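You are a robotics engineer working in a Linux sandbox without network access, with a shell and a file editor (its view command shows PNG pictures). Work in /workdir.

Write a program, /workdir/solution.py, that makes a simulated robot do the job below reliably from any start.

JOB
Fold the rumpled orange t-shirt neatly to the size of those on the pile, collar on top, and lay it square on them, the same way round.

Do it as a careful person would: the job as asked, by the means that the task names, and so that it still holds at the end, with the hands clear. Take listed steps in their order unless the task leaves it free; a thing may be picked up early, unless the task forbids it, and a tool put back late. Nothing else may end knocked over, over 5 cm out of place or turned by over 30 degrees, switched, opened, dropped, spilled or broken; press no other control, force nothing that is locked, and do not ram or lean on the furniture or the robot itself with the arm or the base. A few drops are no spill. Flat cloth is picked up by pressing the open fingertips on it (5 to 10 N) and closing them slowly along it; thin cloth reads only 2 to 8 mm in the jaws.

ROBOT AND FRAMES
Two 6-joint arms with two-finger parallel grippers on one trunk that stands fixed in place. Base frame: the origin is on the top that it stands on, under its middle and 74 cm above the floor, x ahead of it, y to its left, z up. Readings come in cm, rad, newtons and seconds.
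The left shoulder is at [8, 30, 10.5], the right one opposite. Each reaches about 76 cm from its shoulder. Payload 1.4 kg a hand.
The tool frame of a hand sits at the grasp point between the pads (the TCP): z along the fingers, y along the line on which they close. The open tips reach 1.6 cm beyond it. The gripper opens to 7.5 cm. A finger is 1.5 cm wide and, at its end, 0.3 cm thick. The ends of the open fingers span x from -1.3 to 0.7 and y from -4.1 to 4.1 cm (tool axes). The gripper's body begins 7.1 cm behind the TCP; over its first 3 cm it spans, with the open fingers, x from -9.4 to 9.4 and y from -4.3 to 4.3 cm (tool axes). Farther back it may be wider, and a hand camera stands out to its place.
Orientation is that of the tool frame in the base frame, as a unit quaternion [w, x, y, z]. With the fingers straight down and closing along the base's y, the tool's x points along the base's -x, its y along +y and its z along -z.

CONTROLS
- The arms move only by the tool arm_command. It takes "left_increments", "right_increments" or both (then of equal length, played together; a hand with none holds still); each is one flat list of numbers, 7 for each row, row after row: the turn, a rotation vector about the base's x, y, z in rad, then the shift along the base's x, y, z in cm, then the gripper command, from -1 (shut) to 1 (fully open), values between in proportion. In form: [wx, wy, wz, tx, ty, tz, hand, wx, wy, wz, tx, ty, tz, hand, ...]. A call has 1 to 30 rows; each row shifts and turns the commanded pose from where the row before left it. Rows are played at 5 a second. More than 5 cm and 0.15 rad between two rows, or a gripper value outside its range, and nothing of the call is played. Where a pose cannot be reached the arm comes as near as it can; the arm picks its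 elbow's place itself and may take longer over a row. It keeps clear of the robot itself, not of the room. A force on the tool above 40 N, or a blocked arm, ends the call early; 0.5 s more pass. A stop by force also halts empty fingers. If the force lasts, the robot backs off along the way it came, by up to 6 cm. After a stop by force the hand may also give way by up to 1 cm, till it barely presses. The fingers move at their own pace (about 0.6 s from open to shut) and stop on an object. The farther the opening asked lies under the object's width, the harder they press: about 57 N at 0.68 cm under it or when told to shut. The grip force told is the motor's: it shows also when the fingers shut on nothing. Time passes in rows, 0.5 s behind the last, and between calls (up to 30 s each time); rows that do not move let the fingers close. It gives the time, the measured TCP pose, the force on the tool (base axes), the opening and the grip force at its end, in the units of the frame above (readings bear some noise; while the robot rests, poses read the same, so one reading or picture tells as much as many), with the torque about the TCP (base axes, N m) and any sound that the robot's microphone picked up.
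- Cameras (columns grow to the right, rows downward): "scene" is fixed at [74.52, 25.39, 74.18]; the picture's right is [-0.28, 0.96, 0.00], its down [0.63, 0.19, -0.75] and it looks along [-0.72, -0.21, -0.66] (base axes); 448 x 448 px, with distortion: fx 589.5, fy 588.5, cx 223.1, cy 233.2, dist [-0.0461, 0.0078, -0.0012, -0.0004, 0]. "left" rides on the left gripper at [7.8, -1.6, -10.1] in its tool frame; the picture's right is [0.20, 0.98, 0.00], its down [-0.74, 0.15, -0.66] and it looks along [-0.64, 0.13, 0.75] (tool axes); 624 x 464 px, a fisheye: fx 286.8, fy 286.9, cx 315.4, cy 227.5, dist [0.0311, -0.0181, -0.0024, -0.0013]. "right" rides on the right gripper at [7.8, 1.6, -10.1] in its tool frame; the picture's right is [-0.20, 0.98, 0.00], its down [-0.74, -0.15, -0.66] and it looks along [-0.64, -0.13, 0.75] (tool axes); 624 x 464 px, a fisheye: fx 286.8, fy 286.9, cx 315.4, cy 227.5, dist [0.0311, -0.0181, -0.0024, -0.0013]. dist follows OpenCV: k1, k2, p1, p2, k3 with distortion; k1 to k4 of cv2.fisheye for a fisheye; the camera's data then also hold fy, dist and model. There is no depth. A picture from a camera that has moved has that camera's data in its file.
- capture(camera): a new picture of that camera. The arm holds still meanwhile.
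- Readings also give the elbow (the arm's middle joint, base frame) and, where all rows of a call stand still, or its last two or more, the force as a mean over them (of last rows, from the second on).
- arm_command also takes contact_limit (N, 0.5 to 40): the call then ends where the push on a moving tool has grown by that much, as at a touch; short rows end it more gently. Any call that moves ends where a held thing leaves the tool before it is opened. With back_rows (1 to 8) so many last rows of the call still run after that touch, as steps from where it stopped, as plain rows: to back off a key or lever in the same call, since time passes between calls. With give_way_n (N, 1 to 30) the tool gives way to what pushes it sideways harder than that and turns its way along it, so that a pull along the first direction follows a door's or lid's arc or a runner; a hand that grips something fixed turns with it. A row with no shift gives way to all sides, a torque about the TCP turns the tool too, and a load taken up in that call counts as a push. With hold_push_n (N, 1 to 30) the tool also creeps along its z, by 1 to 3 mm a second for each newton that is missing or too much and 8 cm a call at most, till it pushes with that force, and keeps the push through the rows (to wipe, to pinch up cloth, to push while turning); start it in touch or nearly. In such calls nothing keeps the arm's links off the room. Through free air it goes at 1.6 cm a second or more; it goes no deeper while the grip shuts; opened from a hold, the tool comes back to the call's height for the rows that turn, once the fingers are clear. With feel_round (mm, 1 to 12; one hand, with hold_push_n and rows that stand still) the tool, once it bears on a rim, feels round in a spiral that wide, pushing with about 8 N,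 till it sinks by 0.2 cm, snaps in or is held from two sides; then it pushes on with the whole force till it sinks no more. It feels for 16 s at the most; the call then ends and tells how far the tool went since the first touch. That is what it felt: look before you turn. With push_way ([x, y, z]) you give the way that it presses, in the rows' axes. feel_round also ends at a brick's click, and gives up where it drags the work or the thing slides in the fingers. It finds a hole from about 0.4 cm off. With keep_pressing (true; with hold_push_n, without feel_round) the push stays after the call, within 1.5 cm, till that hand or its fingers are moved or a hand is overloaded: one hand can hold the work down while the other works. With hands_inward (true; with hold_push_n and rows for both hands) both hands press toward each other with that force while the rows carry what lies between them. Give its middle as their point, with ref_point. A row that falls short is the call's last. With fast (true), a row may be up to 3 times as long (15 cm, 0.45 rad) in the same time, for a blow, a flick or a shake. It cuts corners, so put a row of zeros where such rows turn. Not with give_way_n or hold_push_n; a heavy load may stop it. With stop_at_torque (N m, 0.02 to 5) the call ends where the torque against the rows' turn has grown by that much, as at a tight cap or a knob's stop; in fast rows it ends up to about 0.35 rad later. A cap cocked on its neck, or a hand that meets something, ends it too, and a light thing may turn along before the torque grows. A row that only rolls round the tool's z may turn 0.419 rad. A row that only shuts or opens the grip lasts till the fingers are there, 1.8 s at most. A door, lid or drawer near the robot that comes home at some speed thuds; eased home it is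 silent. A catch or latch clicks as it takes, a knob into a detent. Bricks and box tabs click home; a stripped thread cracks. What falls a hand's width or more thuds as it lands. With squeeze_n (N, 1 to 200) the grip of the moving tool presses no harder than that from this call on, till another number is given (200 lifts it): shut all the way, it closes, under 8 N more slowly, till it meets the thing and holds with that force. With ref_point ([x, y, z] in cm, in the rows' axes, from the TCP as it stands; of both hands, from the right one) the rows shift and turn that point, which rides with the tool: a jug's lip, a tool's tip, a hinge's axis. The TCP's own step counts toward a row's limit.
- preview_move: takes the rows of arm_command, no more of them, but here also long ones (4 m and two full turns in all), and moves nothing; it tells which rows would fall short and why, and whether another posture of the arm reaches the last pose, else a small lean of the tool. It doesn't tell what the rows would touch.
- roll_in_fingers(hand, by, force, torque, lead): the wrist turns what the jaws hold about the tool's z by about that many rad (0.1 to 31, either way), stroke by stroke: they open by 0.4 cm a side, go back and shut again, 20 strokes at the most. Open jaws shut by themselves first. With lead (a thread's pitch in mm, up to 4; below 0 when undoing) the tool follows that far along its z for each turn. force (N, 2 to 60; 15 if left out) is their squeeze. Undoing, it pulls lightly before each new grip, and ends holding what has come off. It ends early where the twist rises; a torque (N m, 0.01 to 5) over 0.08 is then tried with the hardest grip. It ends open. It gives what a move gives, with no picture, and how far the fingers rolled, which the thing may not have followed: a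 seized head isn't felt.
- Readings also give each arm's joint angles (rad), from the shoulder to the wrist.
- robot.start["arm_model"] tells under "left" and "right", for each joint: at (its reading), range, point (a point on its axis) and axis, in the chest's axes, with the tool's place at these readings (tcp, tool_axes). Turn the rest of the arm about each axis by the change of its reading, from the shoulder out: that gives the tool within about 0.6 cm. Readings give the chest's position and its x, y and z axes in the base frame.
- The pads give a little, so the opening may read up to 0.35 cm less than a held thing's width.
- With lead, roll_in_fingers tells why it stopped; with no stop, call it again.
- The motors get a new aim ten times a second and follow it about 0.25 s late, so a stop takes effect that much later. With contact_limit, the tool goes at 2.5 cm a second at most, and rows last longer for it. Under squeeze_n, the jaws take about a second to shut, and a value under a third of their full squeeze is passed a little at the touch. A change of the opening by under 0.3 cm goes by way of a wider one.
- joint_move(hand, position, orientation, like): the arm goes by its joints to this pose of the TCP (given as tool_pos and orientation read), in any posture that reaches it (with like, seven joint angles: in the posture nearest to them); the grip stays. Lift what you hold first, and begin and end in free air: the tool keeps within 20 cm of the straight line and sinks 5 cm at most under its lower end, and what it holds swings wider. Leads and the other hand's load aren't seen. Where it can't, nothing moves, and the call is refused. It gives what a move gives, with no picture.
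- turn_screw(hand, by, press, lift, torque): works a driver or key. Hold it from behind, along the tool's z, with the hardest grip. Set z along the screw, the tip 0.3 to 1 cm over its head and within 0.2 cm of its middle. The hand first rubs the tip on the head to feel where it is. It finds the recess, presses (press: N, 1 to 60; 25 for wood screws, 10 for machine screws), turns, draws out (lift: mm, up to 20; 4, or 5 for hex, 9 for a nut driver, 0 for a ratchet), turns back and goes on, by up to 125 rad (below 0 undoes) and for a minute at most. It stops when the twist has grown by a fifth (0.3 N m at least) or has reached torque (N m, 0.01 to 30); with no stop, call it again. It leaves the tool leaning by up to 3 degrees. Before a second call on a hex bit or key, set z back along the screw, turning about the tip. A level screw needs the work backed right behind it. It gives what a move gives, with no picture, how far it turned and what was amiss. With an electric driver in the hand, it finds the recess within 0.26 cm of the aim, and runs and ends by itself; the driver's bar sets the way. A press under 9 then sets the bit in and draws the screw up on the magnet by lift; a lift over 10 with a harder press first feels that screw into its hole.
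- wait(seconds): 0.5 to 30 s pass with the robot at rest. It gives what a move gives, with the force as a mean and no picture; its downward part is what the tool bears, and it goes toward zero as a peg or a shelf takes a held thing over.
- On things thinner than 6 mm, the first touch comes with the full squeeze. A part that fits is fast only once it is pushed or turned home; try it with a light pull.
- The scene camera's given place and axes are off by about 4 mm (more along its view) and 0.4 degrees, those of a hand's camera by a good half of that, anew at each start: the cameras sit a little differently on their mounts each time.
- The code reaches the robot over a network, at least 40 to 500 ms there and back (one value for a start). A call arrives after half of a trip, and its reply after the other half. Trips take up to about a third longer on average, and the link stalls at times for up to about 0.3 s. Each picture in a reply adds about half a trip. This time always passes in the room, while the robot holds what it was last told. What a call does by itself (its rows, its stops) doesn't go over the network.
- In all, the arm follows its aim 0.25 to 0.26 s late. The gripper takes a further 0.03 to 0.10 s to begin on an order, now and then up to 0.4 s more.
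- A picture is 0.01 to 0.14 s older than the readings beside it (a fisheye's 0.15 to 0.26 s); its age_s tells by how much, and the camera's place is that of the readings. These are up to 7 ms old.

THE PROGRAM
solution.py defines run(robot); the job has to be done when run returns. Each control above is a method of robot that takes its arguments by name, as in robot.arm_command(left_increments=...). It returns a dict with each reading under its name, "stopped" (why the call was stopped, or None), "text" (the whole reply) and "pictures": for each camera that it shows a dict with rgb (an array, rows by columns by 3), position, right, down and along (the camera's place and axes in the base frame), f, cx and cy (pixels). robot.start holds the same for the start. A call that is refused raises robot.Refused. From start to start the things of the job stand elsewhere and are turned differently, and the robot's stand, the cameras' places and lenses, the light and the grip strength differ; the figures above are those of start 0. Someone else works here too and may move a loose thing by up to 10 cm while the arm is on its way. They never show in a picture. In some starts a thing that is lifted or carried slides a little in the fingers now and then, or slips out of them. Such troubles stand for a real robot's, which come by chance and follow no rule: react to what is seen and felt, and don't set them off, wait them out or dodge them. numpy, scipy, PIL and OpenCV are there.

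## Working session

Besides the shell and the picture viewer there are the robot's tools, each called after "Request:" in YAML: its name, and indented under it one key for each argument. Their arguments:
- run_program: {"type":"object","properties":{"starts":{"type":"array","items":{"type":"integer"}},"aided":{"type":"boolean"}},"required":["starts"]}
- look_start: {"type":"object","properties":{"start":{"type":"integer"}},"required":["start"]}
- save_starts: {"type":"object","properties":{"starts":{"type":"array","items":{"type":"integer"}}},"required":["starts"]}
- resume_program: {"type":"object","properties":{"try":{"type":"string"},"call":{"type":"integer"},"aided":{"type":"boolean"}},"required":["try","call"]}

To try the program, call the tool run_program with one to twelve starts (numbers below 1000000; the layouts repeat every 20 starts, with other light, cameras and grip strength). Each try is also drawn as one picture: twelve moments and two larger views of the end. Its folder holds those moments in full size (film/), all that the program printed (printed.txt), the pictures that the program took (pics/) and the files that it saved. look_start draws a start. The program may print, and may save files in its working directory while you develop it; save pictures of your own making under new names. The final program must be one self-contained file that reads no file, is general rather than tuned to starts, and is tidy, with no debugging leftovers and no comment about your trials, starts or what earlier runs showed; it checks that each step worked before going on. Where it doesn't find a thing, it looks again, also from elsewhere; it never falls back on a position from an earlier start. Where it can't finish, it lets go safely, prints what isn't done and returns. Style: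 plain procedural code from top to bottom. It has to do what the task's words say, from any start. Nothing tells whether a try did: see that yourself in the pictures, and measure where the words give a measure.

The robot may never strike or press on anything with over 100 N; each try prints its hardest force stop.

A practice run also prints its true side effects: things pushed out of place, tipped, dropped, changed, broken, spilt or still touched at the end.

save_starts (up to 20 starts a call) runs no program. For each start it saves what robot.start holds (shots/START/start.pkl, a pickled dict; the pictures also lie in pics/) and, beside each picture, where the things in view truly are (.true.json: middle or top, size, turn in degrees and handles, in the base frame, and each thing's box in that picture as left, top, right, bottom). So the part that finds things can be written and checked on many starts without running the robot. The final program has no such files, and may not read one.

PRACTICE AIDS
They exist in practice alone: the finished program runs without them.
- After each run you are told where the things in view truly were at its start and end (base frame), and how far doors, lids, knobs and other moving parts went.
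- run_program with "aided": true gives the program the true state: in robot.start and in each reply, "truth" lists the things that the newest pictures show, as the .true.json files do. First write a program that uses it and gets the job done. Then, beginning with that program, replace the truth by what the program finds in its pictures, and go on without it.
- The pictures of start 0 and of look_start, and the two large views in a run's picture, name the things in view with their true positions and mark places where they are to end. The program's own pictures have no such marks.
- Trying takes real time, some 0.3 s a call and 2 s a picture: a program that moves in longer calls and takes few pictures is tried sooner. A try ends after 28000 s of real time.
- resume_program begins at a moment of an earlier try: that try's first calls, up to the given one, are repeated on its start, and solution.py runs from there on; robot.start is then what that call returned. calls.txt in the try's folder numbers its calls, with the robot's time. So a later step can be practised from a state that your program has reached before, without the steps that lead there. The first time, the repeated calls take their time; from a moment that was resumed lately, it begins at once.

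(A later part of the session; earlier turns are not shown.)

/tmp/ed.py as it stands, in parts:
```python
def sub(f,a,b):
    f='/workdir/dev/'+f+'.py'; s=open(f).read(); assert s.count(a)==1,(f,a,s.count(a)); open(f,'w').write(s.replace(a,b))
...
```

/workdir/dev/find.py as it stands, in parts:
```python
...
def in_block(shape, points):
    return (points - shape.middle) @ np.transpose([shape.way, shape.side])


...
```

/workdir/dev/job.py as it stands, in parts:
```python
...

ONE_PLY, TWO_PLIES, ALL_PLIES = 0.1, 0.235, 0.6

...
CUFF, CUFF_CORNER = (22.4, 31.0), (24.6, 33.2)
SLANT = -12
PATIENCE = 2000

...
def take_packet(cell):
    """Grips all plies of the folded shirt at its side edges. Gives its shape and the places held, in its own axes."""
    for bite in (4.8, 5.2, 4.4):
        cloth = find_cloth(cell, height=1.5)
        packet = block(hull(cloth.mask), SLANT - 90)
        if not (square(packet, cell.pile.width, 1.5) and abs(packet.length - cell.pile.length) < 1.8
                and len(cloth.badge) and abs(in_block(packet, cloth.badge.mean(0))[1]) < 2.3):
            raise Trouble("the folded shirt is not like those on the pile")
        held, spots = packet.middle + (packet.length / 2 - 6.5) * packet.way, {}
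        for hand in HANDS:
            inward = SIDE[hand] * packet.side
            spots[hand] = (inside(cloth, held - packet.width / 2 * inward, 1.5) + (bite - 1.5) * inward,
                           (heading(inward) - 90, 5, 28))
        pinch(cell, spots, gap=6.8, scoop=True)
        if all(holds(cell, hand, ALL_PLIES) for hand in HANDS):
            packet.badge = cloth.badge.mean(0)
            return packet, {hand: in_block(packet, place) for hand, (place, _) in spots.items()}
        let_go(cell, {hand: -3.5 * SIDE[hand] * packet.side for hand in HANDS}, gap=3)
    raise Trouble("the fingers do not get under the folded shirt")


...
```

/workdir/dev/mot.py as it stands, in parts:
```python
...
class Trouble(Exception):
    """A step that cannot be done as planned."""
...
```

```bash
cd /workdir; cat dev/find.py dev/mot.py; cat dev/hook.py; cat dev/mk.sh; cat /tmp/ed.py
```

```text
# ---------------------------------------------------------------- finding the shirt

HALF_PATTERN = np.array([[16, 0], [16, 26.3], [20.1, 25.2], [24.6, 33.2], [14.2, 39.3], [6.6, 42.2], [5.3, 43.4]])
PATTERN = np.vstack([HALF_PATTERN, [0, 42.2], HALF_PATTERN[::-1] * [-1, 1]])
PATTERN_MIDDLE = np.array([0.0, 22.0])
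BADGE = np.array([0.0, 28.5])


def on_mat(cell, points, margin):
    return np.all([points @ toward(cell.mat[4] + 90 * side) < cell.mat[side] - margin for side in range(4)], axis=0)


def largest(mask):
    labels = ndi.label(mask)[0]
    return labels == 1 + np.argmax(np.bincount(labels.ravel(), minlength=2)[1:])


def area(mask):
    return mask.sum() / SCALE ** 2


def distances(mask):
    """How far (cm) each place lies outside a mask; negative inside."""
    return np.where(mask, 0.5 - ndi.distance_transform_edt(mask), ndi.distance_transform_edt(~mask) - 0.5) / SCALE


def border(mask):
    contours = cv2.findContours(mask.astype(np.uint8), cv2.RETR_EXTERNAL, cv2.CHAIN_APPROX_NONE)[0]
    return CORNER + max(contours, key=len)[:, 0, ::-1] / SCALE


def hull(mask):
    return cv2.fillConvexPoly(mask.astype(np.uint8), cv2.convexHull(cv2.findNonZero(mask.astype(np.uint8))), 1) > 0


def silhouette(cell, views, height=0.3):
    """The cloth on the mat: its mask, where the views tell anything, its outline and the print that shows."""
    tops = [from_above(view, height) for view in views]
    vote = sum(top.sharp ** 2 * top.seen * (1.0 * (top.warm | top.blue) - 1.5 * top.mat) for top in tops)
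    vote = vote * on_mat(cell, GRID, 0.6)
    mask = ndi.binary_fill_holes(largest(morph(morph(vote > 0, cv2.MORPH_OPEN, 0.4), cv2.MORPH_CLOSE, 0.6)))
    if area(mask) < 12:
        return None
    mask = ndi.binary_fill_holes(mask | hull(mask) & morph(mask, cv2.MORPH_DILATE, 2.5) & (vote >= 0))
    known = morph(vote != 0, cv2.MORPH_CLOSE, 0.6) | mask
    rim = border(mask)
    inner, pale = morph(mask, cv2.MORPH_ERODE, 1.0), []
    for top in tops:
        cloth = inner & ndi.binary_fill_holes(top.warm | top.blue)
        if cloth.any():
            pale.append(cloth & (top.glow < np.median(top.glow[cloth]) - 0.35))
    return SimpleNamespace(mask=mask, known=known, outside=distances(mask), middle=GRID[mask].mean(0),
                           rim=rim[sample(morph(known, cv2.MORPH_ERODE, 0.6), rim) > 0.5],
                           badge=GRID[mask & morph(np.any([top.blue for top in tops], axis=0), cv2.MORPH_OPEN, 0.4)],
                           printed=max(map(area, pale), default=0))


def pattern_distances():
    cut = np.zeros((400, 400), np.uint8)
    cv2.fillPoly(cut, [np.round(16 * ((PATTERN - PATTERN_MIDDLE) * SCALE + 200)[:, ::-1]).astype(np.int32)], 1, shift=4)
    return distances(cut > 0) + 0.5 / SCALE


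PATTERN_DISTANCES = pattern_distances()
PATTERN_RIM = np.vstack([np.linspace(a, b, int(np.linalg.norm(b - a) / 1.5) + 1, endpoint=False)
                         for a, b in zip(PATTERN, np.roll(PATTERN, -1, 0))])


def warp(lie):
    """A lie tells how the shirt lies: its middle, its turn, its fold's heading and offset, its shear and stretch."""
    return spin("z", lie[2])[:2, :2] @ [[1 + lie[6] / 100, lie[5] / 100], [lie[5] / 100, 1 + lie[7] / 100]]


def past_fold(lie, points):
    return points @ toward(lie[3]) - lie[4]


def mirrored(lie, points):
    return points - 2 * past_fold(lie, points)[..., None] * toward(lie[3])


def unfolded(lie, marks):
    return lie[:2] + (np.asarray(marks, float) - PATTERN_MIDDLE) @ warp(lie).T


def on_table(lie, marks):
    points = unfolded(lie, marks)
    return np.where(past_fold(lie, points)[..., None] > 0, mirrored(lie, points), points)


def in_pattern(lie, points):
    return (points - lie[:2]) @ np.linalg.inv(warp(lie)).T + PATTERN_MIDDLE


def off_pattern(lie, points):
    pixels = (in_pattern(lie, np.atleast_2d(points)) - PATTERN_MIDDLE) * SCALE + 200
    return ndi.map_coordinates(PATTERN_DISTANCES, np.moveaxis(pixels, -1, 0), order=1, mode="nearest")


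def off_shirt(lie, points):
    return np.maximum(np.minimum(off_pattern(lie, points), off_pattern(lie, mirrored(lie, points))),
                      past_fold(lie, points))


def straight_edges(cloth):
    """Heading and offset of the longest straight pieces of the outline that have nearly all cloth behind them."""
    found, inside = [], GRID[::5, ::5][cloth.mask[::5, ::5]]
    for way in np.arange(-180, 180, 2.0):
        offsets = np.percentile(inside @ toward(way), 92) + np.arange(0, 8, 0.3)
        counts = (abs(cloth.rim @ toward(way) - offsets[:, None]) < 0.6).sum(1)
        found.append((counts.max() * (1.5 - 0.5 * toward(way)[0]), way, offsets[counts.argmax()]))
    edges = []
    for _, way, offset in sorted(found, reverse=True):
        if all(abs(wrap(way - other)) > 20 for other, _ in edges):
            edges.append((way, offset))
    return edges[:3]


def rough_lies(cloth):
    """The lies, with one of the outline's straight edges for a fold, that cover the cloth best."""
    table = np.stack(np.mgrid[-35:85, -70:85], -1).astype(float)
    stamp = np.stack(np.mgrid[-30:31, -30:31], -1).astype(float)
    lies = []
    for edge in straight_edges(cloth):
        fold, found = np.r_[0, 0, 0, edge], []
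        past = past_fold(fold, table) > 0
        points = np.where(past[..., None], mirrored(fold, table), table)
        worth = sample(cloth.mask, points) * np.where(past, 0.3, 1) - 2 * sample(cloth.known & ~cloth.mask, points)
        for turn in range(0, 360, 10):
            shape = off_pattern(np.r_[0, 0, turn, np.zeros(5)], stamp) < 0
            score = cv2.matchTemplate(worth.astype(np.float32), shape.astype(np.float32), cv2.TM_CCORR)
            place = table[np.unravel_index(score.argmax(), score.shape)] + 30
            found.append((score.max(), np.r_[place, turn, edge, 0, 0, 0]))
        peaks = [own for i, own in enumerate(found) if own[0] >= max(found[i - 1][0], found[(i + 1) % 36][0])]
        lies += [lie for _, lie in sorted(peaks, key=lambda peak: -peak[0])[:5]]
    return lies


def fit_shirt(cloth):
    """The lie of a smooth shirt with one fold that matches the silhouette best, and the places that differ."""
    bare = -distances(cloth.known & ~cloth.mask)

    def misses(lie):
        return np.r_[off_shirt(lie, cloth.rim[::5]), np.maximum(sample(bare, on_table(lie, PATTERN_RIM)), 0),
                     np.repeat(lie[5:] * [0.1, 0.2, 0.2], 4)]

    def differing(lie):
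        return morph(cloth.known & ((off_shirt(lie, GRID) < 0) != cloth.mask), cv2.MORPH_OPEN, 0.2)

    def badness(lie):
        astray = np.linalg.norm(cloth.badge - on_table(lie, BADGE), axis=1) > 7
        return area(differing(lie)) + 10 * area(astray)

    lie = min((least_squares(misses, lie, loss="cauchy", f_scale=1.0, ftol=1e-3, diff_step=None, max_nfev=40).x
               for lie in rough_lies(cloth)), key=badness)
    return lie, badness(lie)


def block(mask, near):
    """The rectangle that a folded shirt fills. Its way, toward the collar, lies within 45 degrees of near."""
    rim, points = border(mask), GRID[mask]

    def crispness(turn):
        counts = [np.histogram((rim - rim.mean(0)) @ toward(own), 600, (-30, 30))[0] for own in (turn, turn + 90)]
        return (ndi.gaussian_filter1d(np.array(counts, float), 3) ** 2).sum()

    turn = max(near + np.arange(-44.75, 45, 0.5), key=crispness)
    axes = np.array([toward(turn), toward(turn + 90)])
    low, high = np.percentile(points @ axes.T, [2, 98], axis=0)
    middle, size = (low + high) / 2 @ axes, (high - low) / 0.96
    return SimpleNamespace(middle=middle, way=axes[0], side=axes[1], length=size[0], width=size[1],
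                           filled=area(mask) / size.prod(), jut=(abs((rim - middle) @ axes.T) - size / 2).max())


def in_block(shape, points):
    return (points - shape.middle) @ np.transpose([shape.way, shape.side])


def creased(top, shape):
    """The area of the shadows that creases cast on a folded shirt, leaving out its edges, collar and print."""
    plain = morph(top.orange, cv2.MORPH_ERODE, 0.4) & (distances(shape.mask) < -2.2)
    plain &= in_block(shape, GRID)[..., 0] < shape.length / 2 - 8.5
    plain &= ~morph(top.glow < np.median(top.glow[shape.mask]) - 0.35, cv2.MORPH_DILATE, 0.4)
    light = np.log(top.rgb[..., 0] + 5.0) * plain
    near, around = (ndi.gaussian_filter(light, blur) / (ndi.gaussian_filter(1.0 * plain, blur) + 1e-9)
                    for blur in (0.3 * SCALE, 1.2 * SCALE))
    return area(plain & (around - near > 0.09))


def pile_height(cell, views):
    """The height at which the views agree on where the blue print beside the mat lies."""
    heights, tracks = np.arange(0, 12, 0.05), []
    for view in views:
        top = from_above(view, 3.0)
        blue = ndi.binary_fill_holes(largest(top.blue & ~on_mat(cell, GRID, 0)))
        if area(blue) > 8 and top.warm[abs(distances(blue) - 2) < 0.3].mean() > 0.4:
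            sight = at(GRID[blue].mean(0), 3.0) - view.origin
            tracks.append(view.origin + np.outer(heights - view.origin[2], sight / sight[2]))
    if len(tracks) >= 2:
        scatter = np.minimum(np.linalg.norm(tracks - np.median(tracks, axis=0), axis=2), 2).mean(0)
        if scatter.min() < 1.2:
            return heights[scatter.argmin()]
    raise Trouble("the pile is not to be seen")


def pile_in(cell, view, height):
    """The top of the pile beside the mat, or None where the view does not show it."""
    top = from_above(view, height - 0.5)
    labels = ndi.label(morph(top.orange, cv2.MORPH_OPEN, 0.4))[0]
    mask = hull(labels == np.argmax(np.bincount(labels[~on_mat(cell, GRID, 0) & (labels > 0)], minlength=1)))
    if not 200 < area(mask) < 650 or area(mask & top.blue) < 8:
        return None
    mask = hull(mask | top.pale & morph(mask, cv2.MORPH_DILATE, 1.6))
    badge = GRID[mask & top.blue].mean(0)
    pile = block(mask, heading(GRID[mask].mean(0) - badge))
    pile.mask, pile.top, pile.badge = mask, height, badge
    pile.creased = creased(top, pile)
    return pile


# ---------------------------------------------------------------- moving

TIP = 1.6
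WIDEST = 7.5
LOOSE, LEVEL = (0.7, 1.0, 1.0), (0.7, 1.0, 12.0)
BALL_SIZES = np.array([5.5, 6.2, 4.5, 3.7, 3.7, 5.3, 4.8, 3.5, 3.5, 4.9, 3.9, 3.8, 3.3, 2.4, 2.4, 2, 2, 2.2, 1.6, 1.8])
BERTHS = BALL_SIZES + 0.5 * (np.arange(20) < 12)
HAND_BALLS = np.array([[-4.4, 0, -11.5], [-7.8, 2.7, -8], [-7.8, -2.7, -8], [-1, 2.7, -8], [-1, -2.7, -8],
                       [-1.5, 0, -4.5], [0, 0, -1], [8.1, -1.8, -10.6]])
BRACKET = np.array([7.5, 22.2, 5.6])
REST = {"left": np.array([-0.3, -0.1, 1.4, 1.42, 1.57, 0.5]), "right": np.array([0.0, -0.1, 1.4, 1.42, 1.57, 0.5])}


class Trouble(Exception):
    """A step that cannot be done as planned."""


def facing(yaw, lean, bank):
    """Fingers down and the hand's camera looking along yaw; the fingertips lean that way and bank to its left."""
    return spin("z", yaw) @ spin("y", -lean) @ spin("x", bank) @ DOWN


def posture(cell, hand, tip, angles):
    """The joint readings at which the fingertips truly are at this place, facing by these angles."""
    errors, rot = cell.errors[hand], facing(*angles)
    lean = cv2.Rodrigues(errors[12:15].copy())[0]
    pos = foot(hand) + lean.T @ (tip - TIP * rot[:, 2] - foot(hand) - errors[15:])
    return joints_for(hand, pos, lean.T @ rot) - errors[:6]


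def tip_pose(cell, hand, q):
    pos, rot = true_pose(hand, q, cell.errors[hand])
    return pos + TIP * rot[:, 2], Rot.from_matrix(rot @ DOWN).as_euler("ZYX", degrees=True) * [1, -1, 1]


def measured_joints(cell, hand):
    return joints_for(hand, cell.reading[hand + "_tool_pos"], matrix(cell.reading[hand + "_orientation"]))


def aimed_tip(cell, hand):
    return tip_pose(cell, hand, cell.aim[hand])[0]


def true_tip(cell, hand):
    return tip_pose(cell, hand, measured_joints(cell, hand))[0]


def balls(hand, q):
    """Middles of the balls that cover an arm, from its foot to its camera."""
    (shoulder, elbow, wrist, knuckle, tcp), rot = chain(hand, q)
    raised = np.cross([wrist - elbow, knuckle - wrist], [SIDE[hand] * np.sin(q[0]), np.cos(q[0]), 0])
    quarters = np.arange(1, 5)[:, None] / 4
    return np.vstack([foot(hand) - 5 * UP, shoulder, shoulder + quarters * (elbow - shoulder),
                      elbow + quarters * (wrist - elbow) + 0.16 * (1 - quarters) * raised[0],
                      knuckle, knuckle + 0.95 * raised[1], tcp + (HAND_BALLS * [1, SIDE[hand], 1]) @ rot.T])


def rooms(cell, joints):
    """The room (cm) that arms in these postures leave to all around them, and their joints' way to the stops."""
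    both, size = cell.aim | joints, BALL_SIZES
    read = {hand: balls(hand, q) for hand, q in both.items()}
    real = {hand: balls(hand, q + cell.errors[hand][:6]) + cell.errors[hand][15:] for hand, q in both.items()}
    apart = np.minimum(*(np.linalg.norm(arms["left"][:, None] - arms["right"], axis=2) for arms in (read, real)))
    room = [(apart - BERTHS[:, None] - BERTHS).ravel()]
    for hand, q in joints.items():
        arm = read[hand]
        off_pile = np.maximum(abs(arm - cell.keep_off[0]) - cell.keep_off[1], 0)
        room += [(np.linalg.norm(arm[10:, None] - arm[:5], axis=2) - size[10:, None] - size[:5]).ravel(),
                 np.hypot(arm[:, 0], arm[:, 1]) - size - np.interp(arm[:, 2], [9, 17], [5.7, 1.5]),
                 np.linalg.norm(abs(arm[9:]) - BRACKET, axis=1) - size[9:] - 3.3,
                 (np.minimum(arm[:, 2], np.linalg.norm(off_pile, axis=1) - 0.5) - size)[[9, 12, 13, 14, 15, 16, 19]],
                 arm[2:, 1] - size[2:] - cell.wall, 15 * (q - LOW - 0.03), 15 * (HIGH - 0.03 - q)]
    return np.concatenate(room)


def room_along(cell, paths):
    return min(rooms(cell, dict(zip(paths, joints))).min() for joints in zip(*paths.values()))


def arrange(cell, tips, wishes, guess, firmness):
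    """Angles near the wished ones at which the hands reach these places with room to spare; joints; the cost."""
    def joints(angles):
        return {hand: posture(cell, hand, tips[hand], own) for hand, own in zip(tips, angles.reshape(-1, 3))}

    def misses(angles):
        return np.r_[((angles.reshape(-1, 3) - wishes) * firmness).ravel() / 30,
                     2 * np.maximum(1.5 - rooms(cell, joints(angles)), 0)]

    best = least_squares(lambda change: misses(np.ravel(guess) + change), np.zeros(np.size(guess)), x_scale=8,
                         ftol=1e-3, max_nfev=30)
    angles = guess + best.x.reshape(-1, 3)
    return angles, joints(angles), best.cost


def part_way(knots, marks, share):
    return np.array([np.interp(share * marks[-1], marks, column) for column in knots.T])


def plan(cell, ways, pace, ends, firmness):
    """Joint paths that lead fingertips through waypoints in step, while the hands turn through the given angles."""
    places, first = zip(*(tip_pose(cell, hand, cell.aim[hand]) for hand in ways))
    knots = np.array([np.vstack([place, way]) for place, way in zip(places, ways.values())])
    marks = np.r_[0, np.cumsum(np.linalg.norm(np.diff(knots, axis=1), axis=2).max(0) + 1e-6)]
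    turns = [np.unwrap(np.vstack([own, ends.get(hand, own)]), period=360, axis=0) for hand, own in zip(ways, first)]
    angles = wished = np.array(first)
    paths = {hand: [] for hand in ways}
    for share in np.linspace(0, 1, int(np.ceil(marks[-1] / pace - 1e-3)) + 1)[1:]:
        tips = {hand: part_way(way, marks, share) for hand, way in zip(ways, knots)}
        before, wished = wished, np.array([part_way(turn, np.arange(len(turn)), share) for turn in turns])
        angles, joints, _ = arrange(cell, tips, wished, angles + wished - before, firmness)
        for hand in ways:
            paths[hand].append(joints[hand])
    return paths


def sweep(cell, goals, pace=4.5):
    """Joint paths that go straight to these postures."""
    steps = 1
    for hand, goal in goals.items():
        path = np.c_[np.linspace(cell.aim[hand], goal, 12), np.zeros(12)]
        rows = 11 * np.array([row_between(hand, a, b) for a, b in zip(path, path[1:])])
        steps = max(steps, np.linalg.norm(rows[:, :3], axis=1).max() / 0.145,
                    np.linalg.norm(rows[:, 3:6], axis=1).max() / pace)
    return {hand: np.linspace(cell.aim[hand], goal, int(np.ceil(steps)) + 1)[1:] for hand, goal in goals.items()}


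def play(cell, paths, gaps=None, rest=0):
    """Plays joint paths, one row a step or more where a step is long. A gap is a number or one for each step."""
    steps = max(len(path) for path in paths.values()) + rest
    gaps = {hand: np.atleast_1d((gaps or {}).get(hand, cell.gap[hand])) for hand in paths}
    states = [{hand: np.r_[cell.aim[hand], cell.gap[hand]] for hand in paths}]
    for i in range(steps):
        old = states[-1]
        new = {hand: np.r_[path[min(i, len(path) - 1)], gaps[hand][min(i, len(gaps[hand]) - 1)]]
               for hand, path in paths.items()}
        for pieces in range(1, 99):
            between = [{hand: old[hand] + (new[hand] - old[hand]) * k / pieces for hand in paths}
                       for k in range(pieces + 1)]
            rows = np.array([row_between(hand, a[hand], b[hand])
                             for a, b in zip(between, between[1:]) for hand in paths])
            if np.linalg.norm(rows[:, :3], axis=1).max() < 0.149 and np.linalg.norm(rows[:, 3:6], axis=1).max() < 4.95:
                break
        states += between[1:]
    for first in range(0, len(states) - 1, 30):
        part = states[first:first + 31]
        rows = {hand + "_increments": [v for a, b in zip(part, part[1:]) for v in row_between(hand, a[hand], b[hand])]
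                for hand in paths}
        cell.reading = cell.robot.arm_command(**rows)
        astray = "out of reach" in cell.reading["text"]
        for hand in paths:
            cell.aim[hand], cell.gap[hand] = part[-1][hand][:6], part[-1][hand][6]
            astray |= np.linalg.norm(chain(hand, cell.aim[hand])[0][-1] - cell.reading[hand + "_tool_pos"]) > 5
        if cell.reading["stopped"] or astray:
            for hand in paths:
                cell.aim[hand] = measured_joints(cell, hand)
            raise Trouble(cell.reading["stopped"] or "a move fell short")


def row_between(hand, old, new):
    (before, old_rot), (after, new_rot) = chain(hand, old), chain(hand, new)
    return [float(v) for v in (*Rot.from_matrix(new_rot @ old_rot.T).as_rotvec(), *(after[-1] - before[-1]),
                               np.clip(2 * new[6] / WIDEST - 1, -1, 1))]


def glide(cell, ways, pace=3.0, ends=None, firmness=LOOSE, **how):
    play(cell, plan(cell, ways, pace, ends or {}, firmness), **how)


def swing(cell, goals, gap=None, rest=0):
    """Takes empty hands to postures and sets their gap there; where the way is not clear, they first draw back."""
    def retreat(hand):
        return sweep(cell, {hand: REST[hand]})

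    for hand in sorted(goals, key=lambda hand: -room_along(cell, retreat(hand))):
        least = min(rooms(cell, goals).min(), rooms(cell, cell.aim).min(), 0.3)
        if room_along(cell, sweep(cell, goals)) < least - 0.3:
            play(cell, retreat(hand))
    paths = sweep(cell, goals)
    play(cell, paths, gap and {hand: [cell.gap[hand]] * (len(path) - 3) + [gap] for hand, path in paths.items()}, rest)


def look(cell, name):
    return make_view(name, cell.robot.capture(camera=name)["pictures"][name], cell.reading)
def _hook(name):
    def deco(f):
        old=globals()[name]; globals()[name]=lambda *a,**k:f(old,*a,**k)
    return deco
def rect(b): return np.array([b.middle+i*b.length/2*b.way+j*b.width/2*b.side for i,j in((1,1),(1,-1),(-1,-1),(-1,1))])
@_hook('play')
def _(old,cell,paths,*a,**how):
    r=room_along(cell,paths)
    if r<0.7: log('ROOM',round(r,1),[(divmod(int(x.argmin()),20),float(x.min().round(1))) for x in (rooms(cell,dict(zip(paths,j))) for j in zip(*paths.values())) if x.min()<.7][:6])
    if cell.reading['clock']>DBG.limit: raise RuntimeError('time')
    old(cell,paths,*a,**how)
DBG.limit=760
_print=print
def print(*a,**k):
    if not k: log("TROUBLE",*a)
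    _print(*a,**k)
@_hook('learn_cell')
def _(old,cell):
    cell.robot.cell=cell; v=old(cell); log('mat',cell.mat); dump('cal',(cell.errors,cell.mat)); dump('calviews',v); return v
@_hook('silhouette')
def _(old,cell,views,height=.3):
    dump('views',views); c=old(cell,views,height); DBG.pic=dict(views=views,cloth=c,height=height); DBG.at=DBG.n
    if c: log('cloth',round(area(c.mask)),'printed',c.printed)
    show('top',draw(**DBG.pic)); return c
@_hook('fit_shirt')
def _(old,c):
    lie,bad=old(c); log('fit',lie,round(bad),'creases',-past_fold(lie, unfolded(lie, [[0, 2], [0, 38]]))); DBG.pic.update(lie=lie,text=f'bad {bad:.0f}'); show('top',draw(**DBG.pic)); return lie,bad
@_hook('best_hold')
def _(old,*a):
    r=old(*a); log('hold',r); DBG.pic['text']+=f' rank {r[0]}'; return r
@_hook('pinch')
def _(old,cell,spots,**k):
    a,c=pinch_angles(cell,spots); log('pinch',[s[0] for s in spots.values()],a.round().tolist(),round(c,2))
    if DBG.at==DBG.n: show('top',draw(points=[s[0] for s in spots.values()],**DBG.pic))
    return old(cell,spots,**k)
@_hook('block')
def _(old,*a):
    b=old(*a); log('block',b.middle,heading(b.way),np.round([b.length,b.width,b.filled,b.jut],2)); return b
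@_hook('pile_in')
def _(old,cell,view,height):
    dump('pile',view); p=old(cell,view,height); log('pile',height,p and p.badge)
    show('top',draw([view],polys=[rect(p),border(p.mask)] if p else [],height=height-.5)); return p
for _n in ('spread','shake_out','hang_and_lay','fold_far_side','fold_in_half','stack','put_down','take_packet','check_pile','trail','tug'):
    _hook(_n)(lambda old,*a,_n=_n,**k:(log('==',_n,DBG.n),old(*a,**k))[1])
@_hook('pile_from_above')
def _(old,cell,h):
    p=old(cell,h)
    if h==cell.pile.top: DBG.old=p; log('topview vs side',p.middle-cell.pile.middle)
    else: o=DBG.old; d=(border(p.mask)-o.middle)@np.transpose([o.way,o.side]); log('OVER',np.r_[d.max(0),-d.min(0)]-[o.length/2,o.width/2]*2,in_block(o,p.badge)-in_block(DBG.pk,DBG.pk.badge),p.creased)
    return p
@_hook('stack')
def _(old,cell,packet,held):
    DBG.pk=packet; return old(cell,packet,held)
@_hook('run')
def _(old,robot):
    try: old(Spy(robot))
    except Exception:
        import traceback; log(traceback.format_exc()); print('FAILED')
#!/bin/bash
cd /workdir; cat dev/kin.py dev/see.py dev/find.py dev/mot.py dev/job.py dev/dbg.py dev/dbg2.py "$@" dev/hook.py > solution.py; python3 -c "import ast;ast.parse(open('solution.py').read())"; date
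def sub(f,a,b):
    f='/workdir/dev/'+f+'.py'; s=open(f).read(); assert s.count(a)==1,(f,a,s.count(a)); open(f,'w').write(s.replace(a,b))
def cut(f,a,b,new):
    f='/workdir/dev/'+f+'.py'; s=open(f).read(); i=s.index(a); j=s.index(b,i) if b else len(s); open(f,'w').write(s[:i]+new+s[j:])
```

```bash
cd /workdir; cat > /tmp/e.py <<'E'
exec(open('/tmp/ed.py').read())
sub('job','''            raise Trouble("the folded shirt is not like those on the pile")
''','''            raise Trouble("the folded shirt is not like those on the pile")
        if packet.length / 2 - np.percentile(in_block(packet, cloth.badge)[:, 0], 3) < PRINT_TO_COLLAR:
            raise Trouble("the collar does not lie flat on top")
''')
sub('job','''SLANT = -12
''','''PRINT_TO_COLLAR = 15.3
SLANT = -12
''')
sub('job','0.1, 0.235, 0.6','0.1, 0.245, 0.6')
E
python3 /tmp/e.py; grep -n "view.play" dev/*.py | head; dev/mk.sh; python3 dev/fake.py 0 2>&1 | tail -5
```

```text
dev/see.py:199:    view.play = play
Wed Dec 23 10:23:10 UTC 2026
Done: the shirt lies folded on the pile.
0 ok 279 s 133 calls
```

```bash
cd /workdir; sed -i 's/DBG.limit=760/DBG.limit=1150/' dev/hook.py; dev/mk.sh
```

```text
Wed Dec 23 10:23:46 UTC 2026
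```

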